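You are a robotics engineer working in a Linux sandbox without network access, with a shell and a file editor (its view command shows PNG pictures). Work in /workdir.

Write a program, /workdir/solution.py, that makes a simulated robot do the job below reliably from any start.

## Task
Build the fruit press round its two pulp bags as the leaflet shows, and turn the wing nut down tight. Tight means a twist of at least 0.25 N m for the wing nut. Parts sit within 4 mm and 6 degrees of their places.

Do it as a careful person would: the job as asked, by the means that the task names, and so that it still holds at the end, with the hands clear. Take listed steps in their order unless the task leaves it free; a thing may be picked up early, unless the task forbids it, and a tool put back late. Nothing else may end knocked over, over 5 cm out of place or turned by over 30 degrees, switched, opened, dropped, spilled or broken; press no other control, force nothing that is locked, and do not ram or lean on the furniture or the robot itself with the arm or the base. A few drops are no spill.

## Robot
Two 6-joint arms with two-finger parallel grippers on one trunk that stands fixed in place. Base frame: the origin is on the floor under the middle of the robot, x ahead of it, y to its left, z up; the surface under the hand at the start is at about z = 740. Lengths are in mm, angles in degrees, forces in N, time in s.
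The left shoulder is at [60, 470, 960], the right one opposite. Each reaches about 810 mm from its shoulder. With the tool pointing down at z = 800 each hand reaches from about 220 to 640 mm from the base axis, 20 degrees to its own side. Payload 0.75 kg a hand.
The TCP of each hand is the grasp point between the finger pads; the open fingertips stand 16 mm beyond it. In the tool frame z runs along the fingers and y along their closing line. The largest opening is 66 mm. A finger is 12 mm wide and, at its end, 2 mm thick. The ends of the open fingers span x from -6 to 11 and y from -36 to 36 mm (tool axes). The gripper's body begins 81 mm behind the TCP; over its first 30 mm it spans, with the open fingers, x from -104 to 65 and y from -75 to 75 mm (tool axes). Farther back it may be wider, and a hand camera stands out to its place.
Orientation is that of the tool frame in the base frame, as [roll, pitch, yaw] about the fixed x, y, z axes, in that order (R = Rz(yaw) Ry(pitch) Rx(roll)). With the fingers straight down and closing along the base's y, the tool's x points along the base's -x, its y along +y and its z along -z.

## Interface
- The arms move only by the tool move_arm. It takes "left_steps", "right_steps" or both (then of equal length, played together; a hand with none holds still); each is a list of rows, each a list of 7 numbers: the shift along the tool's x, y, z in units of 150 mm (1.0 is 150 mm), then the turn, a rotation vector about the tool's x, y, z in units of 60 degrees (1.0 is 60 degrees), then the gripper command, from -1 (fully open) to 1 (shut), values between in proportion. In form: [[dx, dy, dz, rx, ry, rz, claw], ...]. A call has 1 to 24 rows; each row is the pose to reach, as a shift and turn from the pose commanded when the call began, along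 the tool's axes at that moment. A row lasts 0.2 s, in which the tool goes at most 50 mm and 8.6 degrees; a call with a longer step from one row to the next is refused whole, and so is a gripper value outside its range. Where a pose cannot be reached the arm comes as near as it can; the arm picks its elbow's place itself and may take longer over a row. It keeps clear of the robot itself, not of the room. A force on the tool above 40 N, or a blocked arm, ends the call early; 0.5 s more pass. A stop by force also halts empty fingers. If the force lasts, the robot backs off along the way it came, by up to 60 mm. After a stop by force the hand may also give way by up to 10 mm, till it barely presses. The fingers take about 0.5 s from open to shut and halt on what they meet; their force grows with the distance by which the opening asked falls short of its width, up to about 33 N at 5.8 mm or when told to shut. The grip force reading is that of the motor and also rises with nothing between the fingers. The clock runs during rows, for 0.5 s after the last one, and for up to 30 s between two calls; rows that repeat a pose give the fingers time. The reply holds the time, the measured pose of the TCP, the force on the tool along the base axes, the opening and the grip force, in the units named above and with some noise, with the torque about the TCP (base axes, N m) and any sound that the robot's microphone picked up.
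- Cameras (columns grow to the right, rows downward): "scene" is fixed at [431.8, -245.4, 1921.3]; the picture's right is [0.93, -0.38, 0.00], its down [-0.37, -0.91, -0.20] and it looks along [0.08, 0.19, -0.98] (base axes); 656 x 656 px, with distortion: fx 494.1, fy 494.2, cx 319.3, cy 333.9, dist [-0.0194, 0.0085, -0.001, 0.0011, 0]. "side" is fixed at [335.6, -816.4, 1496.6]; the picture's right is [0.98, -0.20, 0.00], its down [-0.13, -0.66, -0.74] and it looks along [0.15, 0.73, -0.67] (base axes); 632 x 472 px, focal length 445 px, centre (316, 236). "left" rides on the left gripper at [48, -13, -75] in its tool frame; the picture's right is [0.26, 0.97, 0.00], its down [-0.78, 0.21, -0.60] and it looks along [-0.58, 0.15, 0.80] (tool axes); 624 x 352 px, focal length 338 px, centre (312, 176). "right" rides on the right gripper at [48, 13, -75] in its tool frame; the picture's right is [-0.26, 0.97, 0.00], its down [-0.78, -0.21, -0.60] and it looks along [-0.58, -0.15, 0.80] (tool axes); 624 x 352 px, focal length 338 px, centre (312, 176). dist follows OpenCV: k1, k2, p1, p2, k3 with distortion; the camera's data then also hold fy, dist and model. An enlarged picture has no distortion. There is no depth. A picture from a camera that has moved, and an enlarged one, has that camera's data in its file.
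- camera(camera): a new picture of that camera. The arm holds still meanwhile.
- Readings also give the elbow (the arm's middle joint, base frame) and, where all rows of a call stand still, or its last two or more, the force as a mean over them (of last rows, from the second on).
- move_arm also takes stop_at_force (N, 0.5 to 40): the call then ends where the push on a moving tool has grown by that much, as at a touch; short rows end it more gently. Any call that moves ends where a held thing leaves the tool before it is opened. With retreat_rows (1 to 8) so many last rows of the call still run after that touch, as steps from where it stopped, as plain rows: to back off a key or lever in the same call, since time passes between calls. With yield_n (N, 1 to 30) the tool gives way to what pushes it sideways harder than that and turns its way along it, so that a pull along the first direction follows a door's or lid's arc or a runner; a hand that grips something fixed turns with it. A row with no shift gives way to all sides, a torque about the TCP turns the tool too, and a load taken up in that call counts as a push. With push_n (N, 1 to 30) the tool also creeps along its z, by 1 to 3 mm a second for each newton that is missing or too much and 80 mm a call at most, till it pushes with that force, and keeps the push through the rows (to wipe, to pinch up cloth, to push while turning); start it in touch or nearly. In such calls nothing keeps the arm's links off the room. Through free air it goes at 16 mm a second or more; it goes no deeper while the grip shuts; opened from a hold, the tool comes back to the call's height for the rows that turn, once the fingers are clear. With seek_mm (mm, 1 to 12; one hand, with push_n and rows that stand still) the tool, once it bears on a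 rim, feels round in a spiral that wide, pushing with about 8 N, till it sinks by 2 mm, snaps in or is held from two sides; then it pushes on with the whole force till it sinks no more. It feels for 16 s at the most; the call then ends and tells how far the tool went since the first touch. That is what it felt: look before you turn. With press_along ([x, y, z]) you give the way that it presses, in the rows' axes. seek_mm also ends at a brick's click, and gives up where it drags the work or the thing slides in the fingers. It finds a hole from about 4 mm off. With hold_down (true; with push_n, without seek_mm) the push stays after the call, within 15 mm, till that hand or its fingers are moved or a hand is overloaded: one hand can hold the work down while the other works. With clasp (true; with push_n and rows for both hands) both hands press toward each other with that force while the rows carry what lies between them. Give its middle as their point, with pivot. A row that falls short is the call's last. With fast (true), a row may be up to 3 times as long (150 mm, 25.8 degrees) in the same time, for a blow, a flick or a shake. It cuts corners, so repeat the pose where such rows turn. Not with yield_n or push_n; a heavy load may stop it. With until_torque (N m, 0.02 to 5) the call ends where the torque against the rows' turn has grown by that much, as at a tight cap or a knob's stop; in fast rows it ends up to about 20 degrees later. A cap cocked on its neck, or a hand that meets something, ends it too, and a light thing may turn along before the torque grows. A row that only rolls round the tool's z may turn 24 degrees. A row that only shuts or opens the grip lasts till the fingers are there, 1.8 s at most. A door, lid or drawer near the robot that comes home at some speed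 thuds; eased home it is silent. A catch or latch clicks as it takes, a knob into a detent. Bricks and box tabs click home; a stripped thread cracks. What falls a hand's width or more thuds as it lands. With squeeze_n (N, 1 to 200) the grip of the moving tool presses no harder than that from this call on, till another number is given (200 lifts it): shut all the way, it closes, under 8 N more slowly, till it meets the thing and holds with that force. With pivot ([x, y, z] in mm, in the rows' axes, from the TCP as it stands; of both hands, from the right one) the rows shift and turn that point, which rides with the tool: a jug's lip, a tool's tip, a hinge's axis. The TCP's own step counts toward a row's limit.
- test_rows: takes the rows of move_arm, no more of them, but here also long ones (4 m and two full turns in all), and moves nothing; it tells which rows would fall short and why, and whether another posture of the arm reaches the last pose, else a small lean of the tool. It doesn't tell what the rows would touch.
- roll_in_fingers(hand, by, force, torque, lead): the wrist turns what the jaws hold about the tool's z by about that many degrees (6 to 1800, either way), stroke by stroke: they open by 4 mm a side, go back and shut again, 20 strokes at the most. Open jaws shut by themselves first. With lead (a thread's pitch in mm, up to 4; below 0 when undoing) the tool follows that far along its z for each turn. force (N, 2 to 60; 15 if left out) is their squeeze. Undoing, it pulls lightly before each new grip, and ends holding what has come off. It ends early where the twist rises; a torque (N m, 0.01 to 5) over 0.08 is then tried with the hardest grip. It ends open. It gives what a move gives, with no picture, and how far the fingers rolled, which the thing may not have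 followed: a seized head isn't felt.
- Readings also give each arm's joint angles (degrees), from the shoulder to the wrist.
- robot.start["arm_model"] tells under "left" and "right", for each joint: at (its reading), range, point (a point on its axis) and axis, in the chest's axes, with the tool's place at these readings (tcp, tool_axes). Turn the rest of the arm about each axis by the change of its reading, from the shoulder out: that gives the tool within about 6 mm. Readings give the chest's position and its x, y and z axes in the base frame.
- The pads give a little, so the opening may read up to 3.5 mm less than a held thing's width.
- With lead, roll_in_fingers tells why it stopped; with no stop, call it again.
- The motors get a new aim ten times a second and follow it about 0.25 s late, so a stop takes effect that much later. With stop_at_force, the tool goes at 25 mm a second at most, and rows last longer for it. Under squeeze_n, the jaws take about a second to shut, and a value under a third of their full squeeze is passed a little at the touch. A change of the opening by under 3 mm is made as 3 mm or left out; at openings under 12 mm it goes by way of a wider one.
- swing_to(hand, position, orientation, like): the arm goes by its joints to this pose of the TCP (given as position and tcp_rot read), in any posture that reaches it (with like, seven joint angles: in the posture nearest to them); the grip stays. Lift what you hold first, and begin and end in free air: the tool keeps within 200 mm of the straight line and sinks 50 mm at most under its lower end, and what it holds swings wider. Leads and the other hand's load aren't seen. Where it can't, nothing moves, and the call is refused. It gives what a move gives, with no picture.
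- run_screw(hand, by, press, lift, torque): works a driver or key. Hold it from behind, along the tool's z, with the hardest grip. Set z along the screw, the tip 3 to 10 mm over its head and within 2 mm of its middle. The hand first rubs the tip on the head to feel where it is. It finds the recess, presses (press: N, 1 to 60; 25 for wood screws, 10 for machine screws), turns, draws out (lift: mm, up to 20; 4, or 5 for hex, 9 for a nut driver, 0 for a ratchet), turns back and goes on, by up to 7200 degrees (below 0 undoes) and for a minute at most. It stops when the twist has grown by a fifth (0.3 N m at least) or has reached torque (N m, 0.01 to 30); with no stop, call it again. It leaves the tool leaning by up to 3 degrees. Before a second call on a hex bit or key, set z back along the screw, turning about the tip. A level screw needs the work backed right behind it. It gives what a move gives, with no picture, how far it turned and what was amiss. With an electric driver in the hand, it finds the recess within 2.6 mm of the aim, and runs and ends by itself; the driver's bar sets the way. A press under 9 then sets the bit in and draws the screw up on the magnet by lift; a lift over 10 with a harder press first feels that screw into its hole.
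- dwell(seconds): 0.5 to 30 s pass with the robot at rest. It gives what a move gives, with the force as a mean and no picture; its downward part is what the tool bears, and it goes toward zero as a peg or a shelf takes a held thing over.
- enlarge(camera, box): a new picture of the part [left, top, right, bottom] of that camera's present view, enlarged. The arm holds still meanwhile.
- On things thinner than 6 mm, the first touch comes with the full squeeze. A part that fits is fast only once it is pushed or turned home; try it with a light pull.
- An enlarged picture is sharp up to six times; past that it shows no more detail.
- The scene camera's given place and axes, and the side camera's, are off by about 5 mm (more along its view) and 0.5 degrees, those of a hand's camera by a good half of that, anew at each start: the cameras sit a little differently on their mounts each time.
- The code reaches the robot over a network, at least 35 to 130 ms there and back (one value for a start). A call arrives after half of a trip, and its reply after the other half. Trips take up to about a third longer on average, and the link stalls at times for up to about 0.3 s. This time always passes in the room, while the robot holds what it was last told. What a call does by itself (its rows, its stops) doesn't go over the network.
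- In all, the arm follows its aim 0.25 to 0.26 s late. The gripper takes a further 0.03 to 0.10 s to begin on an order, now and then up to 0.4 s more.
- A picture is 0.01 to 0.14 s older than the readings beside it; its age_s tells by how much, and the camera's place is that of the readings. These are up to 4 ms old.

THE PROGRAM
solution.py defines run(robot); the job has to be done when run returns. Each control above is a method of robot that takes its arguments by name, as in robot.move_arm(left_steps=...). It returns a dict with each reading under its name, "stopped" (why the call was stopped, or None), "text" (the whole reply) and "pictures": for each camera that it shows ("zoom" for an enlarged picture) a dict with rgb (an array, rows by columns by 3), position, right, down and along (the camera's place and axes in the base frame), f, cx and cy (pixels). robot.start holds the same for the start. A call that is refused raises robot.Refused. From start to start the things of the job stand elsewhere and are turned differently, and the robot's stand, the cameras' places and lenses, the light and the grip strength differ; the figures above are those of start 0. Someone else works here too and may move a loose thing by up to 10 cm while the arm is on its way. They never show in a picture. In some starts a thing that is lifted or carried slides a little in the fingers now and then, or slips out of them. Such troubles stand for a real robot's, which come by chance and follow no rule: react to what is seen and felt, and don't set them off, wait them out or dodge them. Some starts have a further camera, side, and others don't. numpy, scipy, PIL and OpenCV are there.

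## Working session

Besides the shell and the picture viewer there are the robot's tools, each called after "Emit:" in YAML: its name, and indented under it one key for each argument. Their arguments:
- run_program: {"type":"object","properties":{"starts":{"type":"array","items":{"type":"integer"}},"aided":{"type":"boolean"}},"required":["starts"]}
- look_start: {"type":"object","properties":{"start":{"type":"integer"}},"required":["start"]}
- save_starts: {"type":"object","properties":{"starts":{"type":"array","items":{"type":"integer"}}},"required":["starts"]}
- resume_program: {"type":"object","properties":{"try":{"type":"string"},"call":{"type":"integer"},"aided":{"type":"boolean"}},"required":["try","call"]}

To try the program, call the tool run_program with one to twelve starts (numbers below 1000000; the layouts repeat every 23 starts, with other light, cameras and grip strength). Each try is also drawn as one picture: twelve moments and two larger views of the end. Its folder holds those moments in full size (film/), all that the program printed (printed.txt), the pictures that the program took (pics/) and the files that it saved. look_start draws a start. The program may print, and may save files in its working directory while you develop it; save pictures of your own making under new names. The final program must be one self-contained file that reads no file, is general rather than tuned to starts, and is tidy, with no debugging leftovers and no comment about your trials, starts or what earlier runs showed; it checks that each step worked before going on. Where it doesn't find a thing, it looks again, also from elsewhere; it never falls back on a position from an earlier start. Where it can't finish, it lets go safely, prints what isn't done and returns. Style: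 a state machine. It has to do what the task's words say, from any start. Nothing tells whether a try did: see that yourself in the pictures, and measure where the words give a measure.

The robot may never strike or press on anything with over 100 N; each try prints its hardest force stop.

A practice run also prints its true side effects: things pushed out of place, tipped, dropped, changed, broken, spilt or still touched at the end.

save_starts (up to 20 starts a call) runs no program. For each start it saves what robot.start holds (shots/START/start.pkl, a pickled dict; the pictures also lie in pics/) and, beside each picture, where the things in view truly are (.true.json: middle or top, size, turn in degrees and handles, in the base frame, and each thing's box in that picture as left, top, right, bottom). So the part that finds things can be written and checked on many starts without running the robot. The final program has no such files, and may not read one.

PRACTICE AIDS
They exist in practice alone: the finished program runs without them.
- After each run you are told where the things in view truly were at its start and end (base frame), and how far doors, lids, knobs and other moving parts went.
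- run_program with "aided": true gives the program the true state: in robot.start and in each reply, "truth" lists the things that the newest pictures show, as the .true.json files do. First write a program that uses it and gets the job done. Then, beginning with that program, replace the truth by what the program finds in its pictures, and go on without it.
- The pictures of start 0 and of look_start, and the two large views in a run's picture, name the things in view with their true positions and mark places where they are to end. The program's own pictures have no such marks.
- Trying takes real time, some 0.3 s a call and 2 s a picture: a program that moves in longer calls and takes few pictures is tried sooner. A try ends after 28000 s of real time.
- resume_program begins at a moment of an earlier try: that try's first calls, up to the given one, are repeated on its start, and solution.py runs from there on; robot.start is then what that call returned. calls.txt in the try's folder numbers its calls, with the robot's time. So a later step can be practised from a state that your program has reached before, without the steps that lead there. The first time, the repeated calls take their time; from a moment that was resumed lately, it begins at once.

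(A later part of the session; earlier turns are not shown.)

```bash
cd /workdir && cat src/52_nudging.py && ls runs/030_start277 | head -60; cat fv.py
```

```text
# ---------------------------------------------------------------- planning to move a part with the fingertips

FINGERTIP, HOVER = np.array([5.5, 0, 16]), 7.0
# Parts under this weight may be dragged along the bench by their top, and passed to and fro.
LIGHT = 0.06
# Standing a bag up: how far the fingertips have drawn and sunk, and how hard they draw and press down.
TIPPING = np.array([(0, 2, 0, 8), (7, 2, 2, 8), (28, 2, 2, 8), (35, 2, 0, 8), (70, 2, 0, 8), (84, -8, 0, 0)])
TIPPING_TOUCH = -11 * Z


class Nudge(Taking):
    """How the fingertips move a part without holding it. They come to it like in a Taking, go on by the
    shift touch, make a level stroke, and bring it from the pose start to the pose outcome.
    final: it can be taken there."""

    def __init__(self, arm, part, tool, opening, q, score, touch, stroke, outcome):
        super().__init__(arm, part, inv(part.pose) @ tool, None, opening, 0.0, q, score)
        self.touch, self.stroke, self.start, self.outcome, self.final = touch, stroke, part.pose, outcome, False
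        self.on_top, self.tips = unit(touch)[2] < -0.5, outcome[2, :3] @ part.pose[2, :3] < 0.7


class Contact:
    """The best tool poses in which an arm's fingertips can hover over a spot on a part."""

    def __init__(self, arm, part, spot, normal, opening, obstacles):
        self.arm, self.part, self.opening, self.obstacles = arm, part, opening, obstacles
        self.touch = -(HOVER + 5 * (normal[2] < 0.5) + opening / 5) * normal
        azimuths = [azimuth(-normal)] if opening else azimuth(part.middle - arm.shoulder) + np.arange(-100, 101, 20)
        aims = (turn(Z, azimuths)[:, None, None] @ turn(Y, np.arange(114, 181, 11))[:, None]
                @ turn(Z, [0, 180] + [90, -90] * (not opening))).reshape(-1, 4, 4)
        tools = shift(spot - self.touch) @ aims @ shift(-FINGERTIP)
        scores = appraise(arm, tools[:, None], opening, obstacles + part.solids)[0]
        self.tools = tools[ranked(scores + np.abs(aims[:, 2, 0]) - 2 * aims[:, :3, 2] @ normal, 36)[::1 if opening else 2]]

    def nudges(self, stroke, outcome):
        """The best Nudge, if any, that makes a stroke from here."""
        paths = shift(self.touch + np.outer((0, 0.3, 0.65, 1), stroke)) @ self.tools[:, None]
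        scores, q = appraise(self.arm, paths, self.opening, self.obstacles)
        return [Nudge(self.arm, self.part, self.tools[i], self.opening, q[i], scores[i], self.touch, stroke, outcome)
                for i in ranked(scores - 0.07 * np.arange(len(paths)), 1)]


def flats(part):
    """Spots on a part, with their normals, that are wide enough for a fingertip."""
    spots, normals = apply(part.pose, part.kind.points), part.kind.normals @ part.pose[:3, :3].T
    around = 7 * unit(np.cross(normals[:, None], np.vstack([np.eye(3), -np.eye(3)])))
    wide = part.solids.distance((spots - 3 * normals)[:, None] + around * (np.abs(around[..., 2:]) < 5.5), 1).max(1) < 0
    return spots[wide], normals[wide]


def handholds(part):
    """Spots far apart to push a part by its side, or to drag a light one by its top, each with its normal
    and the fingers' opening. A fallen bag is pushed by an end; spread fingers keep it from swerving."""
    if fallen(part):
        across, axis = unit(part.pose[:3, 1] * [1, 1, 0]), part.pose[:3, 2]
        return [(part.middle + 43 * end + aside * across, end, opening) for end in (axis, -axis)
                for aside, opening in ((0, 36.0), (0, 0.0), (25, 0.0), (-25, 0.0))]
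    spots, normals = flats(part)
    tops, sides, holds = (normals[:, 2] > 0.65) & (part.kind.weight < LIGHT), np.abs(normals[:, 2] + 0.08) < 0.57, []
    inside = part.solids.distance((spots - 4 * normals)[:, None] + np.outer(np.arange(-30, 31), Z), 1) < 0
    lowest, height = inside.argmax(1) - 30, inside.sum(1)
    spots[:, 2] += sides * (lowest + np.minimum(height / 2, 15) - 4 * normals[:, 2])
    sides &= (lowest > -30) & (GROUND.distance(spots) > 3)
    for some, count in ((np.nonzero(tops)[0], 5), (np.nonzero(sides)[0], 12)):
        chosen = list(some[:1])
        while len(chosen) < min(count, len(some)):
            marks = spots + 15 * normals
            chosen.append(some[np.linalg.norm(marks[some, None] - marks[chosen], axis=2).min(1).argmax()])
        holds += [(spots[i], normals[i], 0.0) for i in chosen]
    return holds


def unhindered(part, poses, obstacles):
    """Whether a part can go through the poses (last stack axis) without running into the obstacles."""
    sunk = np.minimum(obstacles.distance(apply(part.pose, part.kind.dots), 0), 0)
    return (obstacles.distance(apply(poses, part.kind.dots), 0) - sunk).min((-1, -2)) > -1.5


def slidings(part, spot, normal, opening, obstacles, steps=8):
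    """The strokes from a spot that slide a part along the bench, and not off it, each with its outcome.
    A part swerves when one fingertip pushes it by its side."""
    on_top = normal[2] > 0.5
    ways = AROUND if on_top else heading(azimuth(-normal) + np.array([0, 17, -17, 33, -33][:3 if opening else 5]))
    strokes = np.vstack([length * ways for length in (20, 40, 65, 95, 125)])
    gyration = 0.72 * ((part.points - part.middle)[:, :2] ** 2).sum(1).max()
    poses = [part.pose + np.zeros((len(strokes), 1, 1))]
    for step in range(steps):
        contact = spot + strokes * step / steps
        lever = (contact - poses[-1][:, :3, 3]) * [1, 1, 0]
        spin = (not on_top and not opening) * np.cross(lever, strokes / steps)[:, 2] / (gyration + (lever ** 2).sum(1))
        poses.append(shift(contact + strokes / steps) @ turn(Z, np.degrees(spin)) @ shift(-contact) @ poses[-1])
    x, y = poses[-1][:, :2, 3].T
    free = (x > np.clip(part.middle[0] - 21, -244, -200)) & (x < 260) & (np.abs(y) < 540)
    poses = np.stack(poses[1:], 1)
    free &= unhindered(part, poses, obstacles) & unhindered(part, pose(part.pose[:3, :3], poses[..., :3, 3]), GROUND)
    if not on_top:
        free &= angle_between(-poses[:, -1, :3, :3] @ (normal @ part.pose[:3, :3]), strokes) < 50
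    elif apply(part.pose, part.kind.corners)[:, 2].min() > MAT - 5:
        # Pressed beyond the mat's edge, a part on the mat tips.
        free &= np.maximum(MAT_COLUMN.distance(spot + strokes), MAT_COLUMN.distance(spot)) < -7
    return [(stroke, T if obstacles.distance(apply(T, part.kind.dots) - 6 * Z, 1).min() < 0 else settled(part.kind, T))
            for stroke, T in zip(strokes[free], poses[free, -1])]


def tippings(part, obstacles):
    """The ways to stand a fallen bag on an end: the fingertips press on it near that end and draw it over.
    For each end: tool paths with their merits, the stroke and the outcome. The mat's edge may be under
    the bag's side when it stands, but should not lie across its way."""
    askew, pitches, rolls = np.array(list(itertools.product((0, 18, -18, 36, -36), (58, 51, 44), (0, 180, 90, -90)))).T
    for way in np.outer((1, -1), part.pose[:3, 2])[:2 * fallen(part)]:
        ahead, up = unit(way * [1, 1, 0]), unit(Z - way[2] * way)
        hinge, spot = part.middle + 40 * way - 19.5 * up, part.middle + 22 * way + 19.5 * up
        poses = shift(hinge) @ turn(np.cross(Z, ahead), np.linspace(0, angle_between(way, -Z), 7)) @ shift(-hinge) @ part.pose
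        outside = MAT_COLUMN.distance(apply(poses[-1], part.kind.corners))
        clear = max(outside.min(), -outside.max())
        if unhindered(part, shift(4 * Z) @ poses[1:], obstacles.grown(3)):
            tools = shift(spot) @ pointing(azimuth(ahead) + askew, pitches, rolls) @ shift(-FINGERTIP)
            crossing = np.ptp(MAT_COLUMN.distance(poses[-1, :3, 3] + np.outer((0, 1), ahead))) ** 2
            merits = (crossing * (min(clear - 25, 0) / 4 - 8 * (clear < 2))
                      - np.abs(pitches - 57) / 10 - np.abs(askew) / 12 - (rolls % 180 == 0))
            stops = np.vstack([-TIPPING_TOUCH, TIPPING[[0, 4, 5], :2] @ [ahead, -Z]])
            yield shift(stops) @ tools[:, None], merits, TIPPING[-1, 0] * ahead, poses[-1]


def promise(shoulders, tools, openings, obstacles):
    """A score for tool poses that falls off smoothly where they are cramped or out of reach."""
    wrists = tools[..., None, :3, 3] - HAND * tools[..., None, :3, 2]
    stretch = np.linalg.norm(wrists - shoulders, axis=-1).min(-1)
    return hand_room(tools, openings, obstacles) / 2 - np.maximum(stretch - 540, 0) / 7


def prospect(shoulders, part, obstacles):
    """How handily a part would lie, to be taken or stood up."""
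    if fallen(part):
        return max(((promise(shoulders, paths[::4], 0.0, obstacles).min(1) + merits[::4]).max()
                    for paths, merits, *_ in tippings(part, obstacles)), default=-40)
    grasps = Grasps.of(part.kind)
    tools = part.pose @ grasps.poses
    twin, index = np.nonzero((tools[..., 2, 2] < -0.4) & (np.abs(tools[..., 2, 1]) < 0.6) & (tools[..., 2, 0] > -0.1))
    some = slice(0, None, len(index) // 100 + 1)
    scores = promise(shoulders, tools[twin, index][some], grasps.widths[index][some] + 2 * STAND_OFF, obstacles)
    return (np.sort(np.append(scores + grasps.merits[index][some], [-40] * 5))[-5:].mean()
            + obstacles.distance(part.points, 40).mean() / 6 - 10 * pinned(part, obstacles))


def staleness(part, touch, stroke, outcome, past):
    """What speaks against a nudge: that it leads to where the part lies or has lain,
    or that one of the past Nudges was like it and left the part here."""
    def alike(A, B):
        return np.exp(-(twist(inv(A) @ B @ part.kind.twins) ** 2).sum(1).min() / 400)

    return 4 * alike(part.pose, outcome) + sum(
        6 * alike(old.start, outcome)
        + 4 * alike(old.start, part.pose) * (angle_between(old.touch, touch) < 30) * (1 + (angle_between(old.stroke, stroke) < 40))
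        for old in past)


def nudging_options(arms, part, obstacles, past):
    """The ways to nudge a part, each as its worth, its outcome, and a function that gives the Nudges for it."""
    shoulders, prospects = np.array([arm.shoulder for arm in arms]), {}
    arms = [arm for arm, shoulder in zip(arms, shoulders) if np.linalg.norm(part.middle - shoulder) < 830]

    def tips(arm, paths, merits, stroke, outcome):
        scores, q = appraise(arm, paths, 0.0, obstacles)
        return [Nudge(arm, part, paths[i, 0], 0.0, q[i], scores[i] + merits[i] - merits.max(), TIPPING_TOUCH, stroke, outcome)
                for i in ranked(scores + merits, 6)[::2]]

    for (paths, merits, *move), arm in itertools.product(tippings(part, obstacles), arms):
        yield 9 + merits.max() - staleness(part, -Z, *move, past), move[1], functools.partial(tips, arm, paths, merits, *move)
    for hold in handholds(part):
        contacts = [contact for contact in (Contact(arm, part, *hold, obstacles) for arm in arms) if len(contact.tools)]
        # On a part's top the fingertips tend to slide, the more so if it has been tried already.
        doubt = (not hold[2]) + (hold[1][2] > 0.5) * (3 + 2 * sum(old.on_top for old in past))
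        for stroke, outcome in slidings(part, *hold, obstacles) if contacts else ():
            change = twist(shift(-part.middle) @ outcome @ inv(part.pose) @ shift(part.middle))
            key = tuple((change / 6).round())
            if key not in prospects:
                prospects[key] = (prospect(shoulders, Part(part.kind, outcome), obstacles)
                                  - np.linalg.norm(change * [1, 1, 1, 0, 0, 1.5]) / 50)
            worth = prospects[key] - doubt - staleness(part, -hold[1], stroke, outcome, past)
            yield from ((worth, outcome, functools.partial(contact.nudges, stroke, outcome)) for contact in contacts)


def best_nudges(arms, parts, surroundings, failures, past, count):
    """Some possible Nudges with outcomes of all sorts, the best first."""
    options, found = [option for part in parts for option in nudging_options(arms, part, surroundings(part), past)], []
    for worth, outcome, nudges in sorted(options, key=lambda option: -option[0]):
        if len(found) < count and sum(gone(outcome, other.outcome) < 25 for other in found) < 2:
            for nudge in nudges():
                nudge.score += worth - 7 * likeness(nudge.tool, failures)
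                found += [nudge] * nudge.find_way(surroundings(nudge.part))
    return sorted(found, key=lambda nudge: -nudge.score)


def plan_nudging(arms, parts, job, values, surroundings, failures, past):
    """The best Nudge after which one of the parts can be taken, else the one that lets a good one follow;
    None if there is none."""
    def after(nudge):
        return arms, [Part(job.kind, nudge.outcome)], lambda _: surroundings(nudge.part)

    def outlook(nudge):
        following = [nudge] if nudge.tips else best_nudges(*after(nudge), [], [*past, nudge], 4)
        return nudge.score / 2 + max((then.score for then in following), default=-60)

    nudges = best_nudges(arms, parts, surroundings, failures, past, 30)
    for nudge in nudges[:12]:
        _, moved, others = after(nudge)
        nudge.final = nudge.score > 7 if nudge.tips else bool(plan_picking(arms, moved, job, values, others, [], SQUARE))
        if nudge.final:
            return nudge
    return max(nudges, key=outlook, default=None)


def plan_adjusting(arms, part, goal, obstacles):
    """The best Nudge that drags a part in the press by its top to a goal close by; None if there is none.
    From its trailing end, a tall part is least likely to tip."""
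    spots, normals = flats(part)
    nudges, way = [], unit((goal[:3, 3] - part.middle) * [1, 1, 0])
    for spot in spots[normals[:, 2] > 0.9]:
        stroke = (apply(goal @ inv(part.pose), spot[None])[0] - spot) * [1, 1, 0]
        outcome = shift(stroke) @ part.pose
        left = np.linalg.norm(apply(outcome - goal, part.kind.corners)[:, :2], axis=1).max()
        for nudge in (nudge for arm in arms for nudge in Contact(arm, part, spot, Z, 0.0, obstacles).nudges(stroke, outcome)):
            nudge.score -= 2 * left + (spot - part.middle) @ way / 8
            nudges.append(nudge)
    return next((nudge for nudge in sorted(nudges, key=lambda nudge: -nudge.score)[:10] if nudge.find_way(obstacles)), None)
calls.txt
data.pkl
film
film.png
fits
log.txt
pics
printed.txt
solution.py
start.pkl
states.pkl
survey210.jpg
survey210.pkl
survey225.jpg
survey225.pkl
survey24.jpg
survey24.pkl
survey240.jpg
survey240.pkl
survey255.jpg
survey255.pkl
survey270.jpg
survey270.pkl
survey285.jpg
survey285.pkl
survey300.jpg
survey300.pkl
survey315.jpg
survey315.pkl
survey330.jpg
survey330.pkl
survey345.jpg
survey345.pkl
survey368.jpg
survey368.pkl
survey383.jpg
survey383.pkl
survey398.jpg
survey398.pkl
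survey413.jpg
survey413.pkl
survey428.jpg
survey428.pkl
survey451.jpg
survey451.pkl
survey466.jpg
survey466.pkl
survey481.jpg
survey481.pkl
survey496.jpg
survey496.pkl
survey511.jpg
survey511.pkl
survey534.jpg
survey534.pkl
survey549.jpg
survey549.pkl
import sys,cv2,numpy as np
# fv.py run start n n n ... : fit overlays in rows up to 1500 px
out=sys.argv[1]; ims=[]
for a in sys.argv[2:]:
    if ':' in a: d='/workdir/runs/%03d_start%s'%(int(a.split(':')[0]),a.split(':')[1]); continue
    if a[0]=='p':
        import glob; fs=sorted(glob.glob(d+'/pics/*.png'),key=lambda f:int(f.split('/')[-1].split('_')[0])); fs=[f for f in fs if not f.split('/')[-1].startswith('000')]; im=cv2.imread(fs[int(a[1:])-1]); ims.append(cv2.resize(im,(im.shape[1]*300//im.shape[0],300),interpolation=cv2.INTER_AREA)); continue
    lo,hi=(a.split('-')*2)[:2]
    for n in range(int(lo),int(hi)+1):
        im=cv2.imread(d+'/fits/%03d.jpg'%n)
        if im is not None: ims+=np.split(im,im.shape[1]//300,1)
rows=[[]]
for im in ims:
    if sum(i.shape[1] for i in rows[-1])+im.shape[1]>1600: rows.append([])
    rows[-1].append(im)
rows=[np.hstack(r) for r in rows]; W=max(r.shape[1] for r in rows)
cv2.imwrite(f'/workdir/tmp/{out}.png',np.vstack([np.pad(r,((0,0),(0,W-r.shape[1]),(0,0))) for r in rows]))
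```

```bash
cd /workdir && cat src/70_skills.py
```

```text
# ---------------------------------------------------------------- handling parts

# How far off a part may be at first and at worst: on the bench, in the other hand, in the jaws, in the press.
ON_BENCH = (2.5, 2.5, 2, 2.5, 2.5, 3), (10, 10, 4, 6, 6, 12)
OFFERED = (2, 2, 2, 2.5, 2.5, 2.5), (6, 6, 6, 10, 10, 10)
IN_JAWS = (2.5, 1.5, 2.5, 3, 4, 3), (7, 3, 7, 9, 18, 9)
JUST_SEEN = (1.5, 1.5, 1.5, 1.5, 2, 1.5), (5, 3, 5, 5, 15, 5)
IN_PLACE = (2, 2, 2, 2, 2, 3), (7, 7, 14, 10, 10, 10)
# A bag shows only its top in the press, but stands upright there.
UPRIGHT = (3, 3, 2, 0.3, 0.3, 4), IN_PLACE[1]
# How far off a part may be that has slipped in the jaws.
ASTRAY = (8, 2, 8, 5, 7, 5)
# How far a bag drifts away from the hand as it drops into the press.
DRIFT = 1.2
# The parts that can be shifted once they lie in the press, and the misfit up to which a part sits well.
SHIFTABLE, WELL = (BAG, BOARD, BLOCK), 0.7


def in_place(part):
    return UPRIGHT if part.kind is BAG else IN_PLACE


def check_hold(arm):
    """Makes sure that the load is still between the jaws."""
    if arm.opening < 4:
        kind = arm.load.kind
        arm.hold(None)
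        raise Trouble(f"the {kind.name} has left the {arm.hand} hand")


def close_in(cell, taking, sigmas, cover):
    """From the outer end of its way in, an arm comes up to the part, measuring it as it goes.
    The farther the part seems to be from where it was, the more clearly it has to show."""
    arm, part, views = taking.arm, taking.part, []
    guess, obstacles = Part(part.kind, part.pose), cell.obstacles(part)
    for offset in taking.way.shifts[::-1]:
        arm.glide(shift(offset) @ taking.tool)
        views.append(arm.picture(cover))
        views[-1].doubt = Calibration.SCATTER
        seen = cell.measure(guess, views, shift(guess.middle), *sigmas, obstacles)
        found = seen.quality > CLEAR_FIT + np.interp(np.linalg.norm(seen.middle - guess.middle), (10, 20), (0, 0.2))
        if found:
            part.pose = seen.pose
    if not found:
        raise Trouble(f"the {part.kind.name} is not where it was")
    if (obstacles + cover + GROUND.grown(-4)).gap(hand_points(taking.tool, taking.opening), HAND_BALLS[:, 3], 0).min() < -4:
        raise Trouble(f"the {part.kind.name} lies otherwise than it seemed")
    arm.settle(shift(taking.way.shifts[0]) @ taking.tool, PAD, 3.0, 3, 1.0)
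    if arm.bears:
        raise Trouble(f"the {arm.hand} hand meets something above the {part.kind.name}")
    arm.glide(taking.tool, pace=10)


def take(cell, taking, sigmas, cover):
    """An arm closes in on the part and grips it. The jaws may roll a stave onto its other side."""
    arm, part = taking.arm, taking.part
    close_in(cell, taking, sigmas, cover)
    arm.settle(taking.tool, PAD, 1.5, 2)
    if np.linalg.norm(arm.miss(taking.tool, PAD)) > 9:
        raise Trouble(f"the {arm.hand} hand meets something on its way to the {part.kind.name}")
    grasp = inv(part.pose) @ arm.tool
    arm.set_jaws(0)
    arm.width = taking.width
    if part.kind is STAVE and abs(arm.opening - arm.width) > 10:
        grasp, taking.grasp, arm.width = turn(Z, 90) @ grasp, turn(Z, 90) @ taking.grasp, 40 - arm.width
    if not -8 < arm.opening - arm.width < 9:
        raise Trouble(f"the {arm.hand} hand did not get hold of the {part.kind.name}")
    arm.hold(Part(part.kind, inv(grasp)))


def load_views(cell, arm):
    """Views of the load from the hand's own camera and from the scene camera."""
    check_hold(arm)
    other = cell.other(arm).solids()
    views = [arm.picture(other), cell.zoom(arm.held.middle, 120, (arm.solids() + other).grown(3))]
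    views[0].doubt, views[1].doubt = np.zeros((6, 6)), 4 * views[1].doubt
    return views


def seat(arm, T):
    """Notes that the load is at the world pose T."""
    arm.load.pose, arm.width = inv(arm.tool) @ T, max(arm.width, arm.opening + 1)
    # A block's two sides differ by less than a picture shows; the opening tells which one the jaws hold.
    if arm.load.kind is BLOCK and (arm.opening > 22.1) != (abs(arm.load.pose[1, 2]) > 0.7):
        arm.load.pose = arm.load.pose @ turn(Y, 90)


def look_in_hand(cell, arm, grasp=None):
    """Finds how the load sits in the jaws, which may have squared it to a grasp.
    Tells whether it shows clearly, and much as it was when they shut."""
    views, before = load_views(cell, arm), arm.load.pose
    expected = Part(arm.load.kind, arm.tool @ (before if grasp is None else inv(grasp)))
    seen = cell.measure(expected, views, arm.tool @ shift(PAD), *IN_JAWS, Solids())
    seat(arm, seen.pose if seen.quality > CLEAR_FIT else expected.pose)
    return seen.quality > CLEAR_FIT and gone(arm.tool @ before, seen.pose) < 12


def examine(cell, arm):
    """Holds the load out in two postures, and finds it however it has swivelled or slid in the jaws."""
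    cell.park(cell.other(arm))
    tools, q = plan_showing(arm, cell.obstacles())
    cell.travel(arm, q)
    views = []
    for tool in tools:
        before = arm.tool
        arm.glide(tool, spin=7)
        for view in views:
            view.move(arm.tool @ inv(before))
        views += load_views(cell, arm)
    kind, pad = arm.load.kind, arm.tool @ shift(PAD)
    fits = {angle: Fit(kind.edges, pad @ turn(Y, angle) @ inv(pad) @ arm.held.pose, views, pad, spread(ASTRAY),
                       body=kind.core).solve((6, 4, 3, 2), count=480, keep=2) for angle in range(-180, 180, 15)}
    worth = {fit: fit.merit - 0.2 * fit.count - abs(angle) / 25 for angle, fit in fits.items()
             if HAND_SOLID.distance(apply(inv(arm.tool) @ fit.pose, kind.dots), 0).min() > -3}
    best = max(worth, key=worth.get, default=None)
    if not best or best.quality < CLEAR_FIT * kind.contrast:
        raise Trouble(f"the {kind.name} does not show clearly in the hand")
    seat(arm, best.pose)


def back_off(cell, arm, liked, extra=Solids()):
    """Moves an arm, with its load, out of a tight spot."""
    way = way_out(arm, arm.tool, arm.q, arm.opening, cell.obstacles() + extra, liked, arm.load)
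    try:
        arm.glide(*(way.outward(arm.tool) if way else [shift(50 * unit(liked[0])) @ arm.tool]))
    except OutOfReach:
        arm.swing(arm.q + 7 * LIFT)


def work_loose(arm):
    """Pulls gently and steadily on a stave that may be jammed upright, till it has crept free."""
    start, risen = arm.tool, 0.0
    for _ in range(100):
        arm.glide(shift((risen + 1) * Z) @ start, forces=10 * Z)
        arm.read(arm.robot.dwell(seconds=2))
        before, risen = risen, arm.miss(start, PAD)[2]
        if risen > min(before + 10, 45):
            return
    raise Trouble("it is jammed")


def lift(cell, arm):
    """Lifts the load off the bench; lets go of it if it is stuck."""
    held = arm.held
    try:
        if jammed(held):
            work_loose(arm)
        back_off(cell, arm, [Z])
    except Trouble as trouble:
        arm.glide(arm.tool, free=False)
        arm.hold(None)
        raise Trouble(f"the {held.kind.name} does not come up: {trouble}") from trouble


def pick(cell, taking):
    """Picks a part up; tells whether it sits in the jaws as planned."""
    arm = taking.arm
    arm.set_jaws(taking.opening)
    cell.travel(arm, taking.way.q[-1], taking.way.q)
    take(cell, taking, ON_BENCH, cell.other(arm).solids())
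    cell.loose.remove(taking.part)
    lift(cell, arm)
    return look_in_hand(cell, arm, taking.grasp)


def hover(cell, nudge, sigmas):
    """Brings the fingertips to just off the part."""
    arm = nudge.arm
    cell.park(cell.other(arm))
    arm.set_jaws(nudge.opening)
    cell.travel(arm, nudge.way.q[-1])
    close_in(cell, nudge, sigmas, cell.other(arm).solids())
    arm.settle(nudge.tool, FINGERTIP, 1.5, 2)


def drag(nudge, stroke, tolerance, press, pace):
    """Touches the part and makes a stroke bit by bit, pressing down, then aims farther till the fingertips have
    got there. Gives up where they slip down off the part, or fall far behind."""
    arm, force = nudge.arm, -press * Z
    touching = shift(nudge.touch) @ nudge.tool
    arm.glide(touching, pace=6, forces=force)
    start, lead, bits = arm.tool, 0 * Z, int(np.linalg.norm(stroke) / 20) + 1
    for bit in range(1, bits + 10):
        if arm.miss(touching, FINGERTIP)[2] < -9:
            break
        there = shift(stroke * min(bit / bits, 1)) @ start
        arm.glide(shift(lead) @ there, pace=pace if bit <= bits else 50, forces=force)
        miss = arm.miss(there, FINGERTIP) * [1, 1, 0]
        if np.linalg.norm(lead - miss) > 40 or (bit >= bits and np.linalg.norm(miss) < tolerance):
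            break
        lead = lead - miss.clip(-10, 10) * (bit >= bits)
    arm.glide(arm.tool, forces=force)
    arm.glide(arm.tool, shift(-nudge.touch) @ arm.tool, forces=0 * Z)


def nudge_part(cell, nudge):
    """Slides a part along the bench, or stands it up. By its top, a part follows a light, quick stroke best."""
    arm, part = nudge.arm, nudge.part
    change, axes = nudge.outcome @ inv(part.pose), [unit(nudge.stroke), -Z]
    hover(cell, nudge, ON_BENCH)
    if nudge.tips:
        arm.glide(*shift(nudge.touch + TIPPING[:, :2] @ axes) @ nudge.tool, pace=7.5, forces=TIPPING[:, 2:] @ axes)
    else:
        drag(nudge, nudge.stroke, min(np.linalg.norm(nudge.stroke) / 5, 6), *((2.4, 25) if nudge.on_top else (1, 6)))
    part.pose, part.quality = change @ part.pose, 0.0
    back_off(cell, arm, backward(arm.tool))


def adjust(cell, nudge, goal):
    """Drags a part in the press to its goal."""
    hover(cell, nudge, in_place(nudge.part))
    tip = apply(nudge.tool, FINGERTIP[None])
    drag(nudge, (apply(goal @ inv(nudge.part.pose), tip) - tip)[0] * [1, 1, 0], 0.8, 4, 6)
    back_off(cell, nudge.arm, backward(nudge.arm.tool))


def hand_over(cell, giver, q, taking):
    """The giver holds its load out at the readings q, and the other arm takes it; tells whether it sits as planned."""
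    taker = taking.arm
    if giver.room(q, taker.solids()) < 25:
        cell.park(taker)
    cell.travel(giver, q)
    giver.glide(giver.calibration.tool(q))
    if not look_in_hand(cell, giver):
        raise Trouble(f"the {giver.load.kind.name} has moved in the hand")
    taking.part.pose = giver.held.pose
    taker.set_jaws(taking.opening)
    if not cell.go(taker, taking.way.q[-1]):
        raise Trouble(f"the {taker.hand} arm finds no way to the other hand")
    try:
        take(cell, taking, OFFERED, giver.solids())
    finally:
        giver.load.pose = inv(giver.tool) @ taking.part.pose
    giver.hold(None)
    giver.set_jaws(giver.width + 2 * STAND_OFF)
    back_off(cell, giver, backward(giver.tool)[1:], taker.solids() + taker.held.solids)
    taker.glide(taker.tool)
    return look_in_hand(cell, taker, taking.grasp)


def measure_load(cell, arm, sigmas):
    """Finds the load next to the press, so that the arm's readings tell where it is."""
    check_hold(arm)
    views = cell.press_views(arm.held.solids)
    seen = cell.measure(arm.held, views, arm.tool @ shift(PAD), *sigmas, cell.cover)
    if seen.quality < CLEAR_FIT:
        raise Trouble(f"the {seen.kind.name} does not show clearly in the hand")
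    arm.load.pose = inv(arm.tool) @ seen.pose


def let_go(arm, putting):
    arm.hold(None)
    arm.set_jaws(arm.width + 2 * LET_GO)
    arm.glide(*putting.way_back.outward(arm.tool))


def put(cell, arm, job, putting, placed):
    """From the outer end of its way in, an arm sets the load into its place, trying again where it catches,
    and lets it go; placed is the part there."""
    kind, other, place = job.kind, cell.other(arm), inv(cell.press) @ putting.goal
    foot = -np.ptp(apply(place, kind.corners)[:, 2]) / 2 * place[2, :3]

    def tool_at(height, offset=0.0):
        return shift(height * Z + offset) @ cell.press @ place @ inv(arm.load.pose)

    def load_point(point):
        return apply(arm.load.pose, point[None])[0]

    sweep, poised = putting.sweep, Part(kind, shift(job.poised * Z) @ putting.goal)
    edges = poised.edges.points
    cell.watch(other, edges[np.argsort(edges[:, 2])[:2 * len(edges) // 3]][::2],
               cell.cover + arm.solids(arm.joints(tool_at(job.poised), sweep[0])),
               Solids.union(arm.solids(q) for q in sweep) + poised.solids + arm.held.solids)
    arm.glide(tool_at(job.poised + 4, putting.way_in.shifts[1]))
    planned = arm.load.pose
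    measure_load(cell, arm, IN_JAWS)
    if gone(planned, arm.load.pose) > 10:
        raise Trouble(f"the {kind.name} has moved in the hand")
    arm.glide(tool_at(job.poised + 4, putting.way_in.shifts[0]), tool_at(job.poised + 4))
    first = max(job.entry - 12, putting.drop)
    for attempt in range(6):
        measure_load(cell, arm, JUST_SEEN)
        dither = 0.4 * attempt * heading(137 * attempt)
        arm.glide(tool_at(job.poised, dither))
        arm.settle(tool_at(job.poised, dither), load_point(foot), job.play)
        heights = np.linspace(first, putting.drop, 1 + int(np.ceil((first - putting.drop) / 45)))
        if all(arm.lower(tool_at(height, dither), load_point(foot)) for height in heights):
            measure_load(cell, arm, JUST_SEEN)
            miss = arm.miss(tool_at(putting.drop), load_point(foot))
            if miss[2] < 4 and np.hypot(*miss[:2]) < 4:
                if kind is BAG:
                    arm.settle(tool_at(putting.drop, -DRIFT * unit(arm.tool[:3, 2] * [1, 1, 0])), load_point(foot), 1.0, 2)
                placed.pose = cell.press @ place
                return let_go(arm, putting)
        arm.glide(tool_at(job.poised + 4), free=False)
    raise Trouble(f"the {kind.name} does not go into its place")


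def lay_down(cell, arm):
    """Sets the load on a free spot of the mat: handily if it can, else as it hangs under the hand."""
    kind = arm.load.kind
    hanging = kind.resting(-arm.load.pose[2, :3])
    for rest in (kind.rests[0], hanging, *kind.rests[1:3], shift(15 * Z) @ hanging):
        job = laying(arm, kind, rest, cell.obstacles())
        putting = plan_putting(arm, arm.load, arm.width, job, cell.obstacles())
        if putting:
            break
    else:
        raise Trouble(f"the {kind.name} cannot be laid down as it is held")
    tool = putting.goal @ inv(arm.load.pose)
    cell.travel(arm, putting.way_in.q[-1], putting.way_in.q)
    poised = shift(job.poised * Z) @ tool
    arm.glide(*putting.way_in.outward(poised)[::-1], poised)
    arm.glide(shift(putting.drop * Z) @ tool, pace=7, free=False)
    laid = Part(kind, shift(putting.goal[2, 3] * Z - arm.held.middle[2] * Z) @ arm.held.pose)
    cell.loose.append(laid)
    let_go(arm, putting)
    return laid


def misfit(seen, goal):
    """How far a part is off its goal, in units of what is allowed: along the level, and out of it.
    Heights show least well, and a ring may have any turn."""
    x, y, z, roll, pitch, yaw = twist(shift(-goal[:3, 3]) @ seen.pose @ pose(goal[:3, :3].T))
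    yaw = 0 if seen.kind in (SLEEVE, HOOP, NUT) else abs(yaw)
    return max(np.hypot(x, y) / 4, yaw / 6), max((abs(z) - 0.7) / 4, np.hypot(roll, pitch) / 6)


def inspect(cell, part):
    """The part as it sits at or near its place in the press. While it does not seem to sit well,
    each arm in turn takes a closer look."""
    place = inv(cell.press) @ part.pose
    others = turn(Z, np.array([30, 60, 90, 120, 150])) if part.kind is NUT else np.zeros((0, 4, 4))
    for arm in (None, *sorted(cell.arms, key=lambda arm: -arm.tool[0, 3])):
        if arm:
            cell.park(cell.other(arm), part.solids)
            cell.watch(arm, part.edges.points[::2], cell.cover, Solids(), part.solids)
        views = cell.press_views(part.solids)
        part.pose = cell.press @ place
        seen = cell.measure(part, views, shift(part.middle), *in_place(part), cell.cover, part.pose @ others)
        if seen.quality > CLEAR_FIT and max(misfit(seen, part.pose)) < (1 if arm else WELL):
            break
    return seen
```

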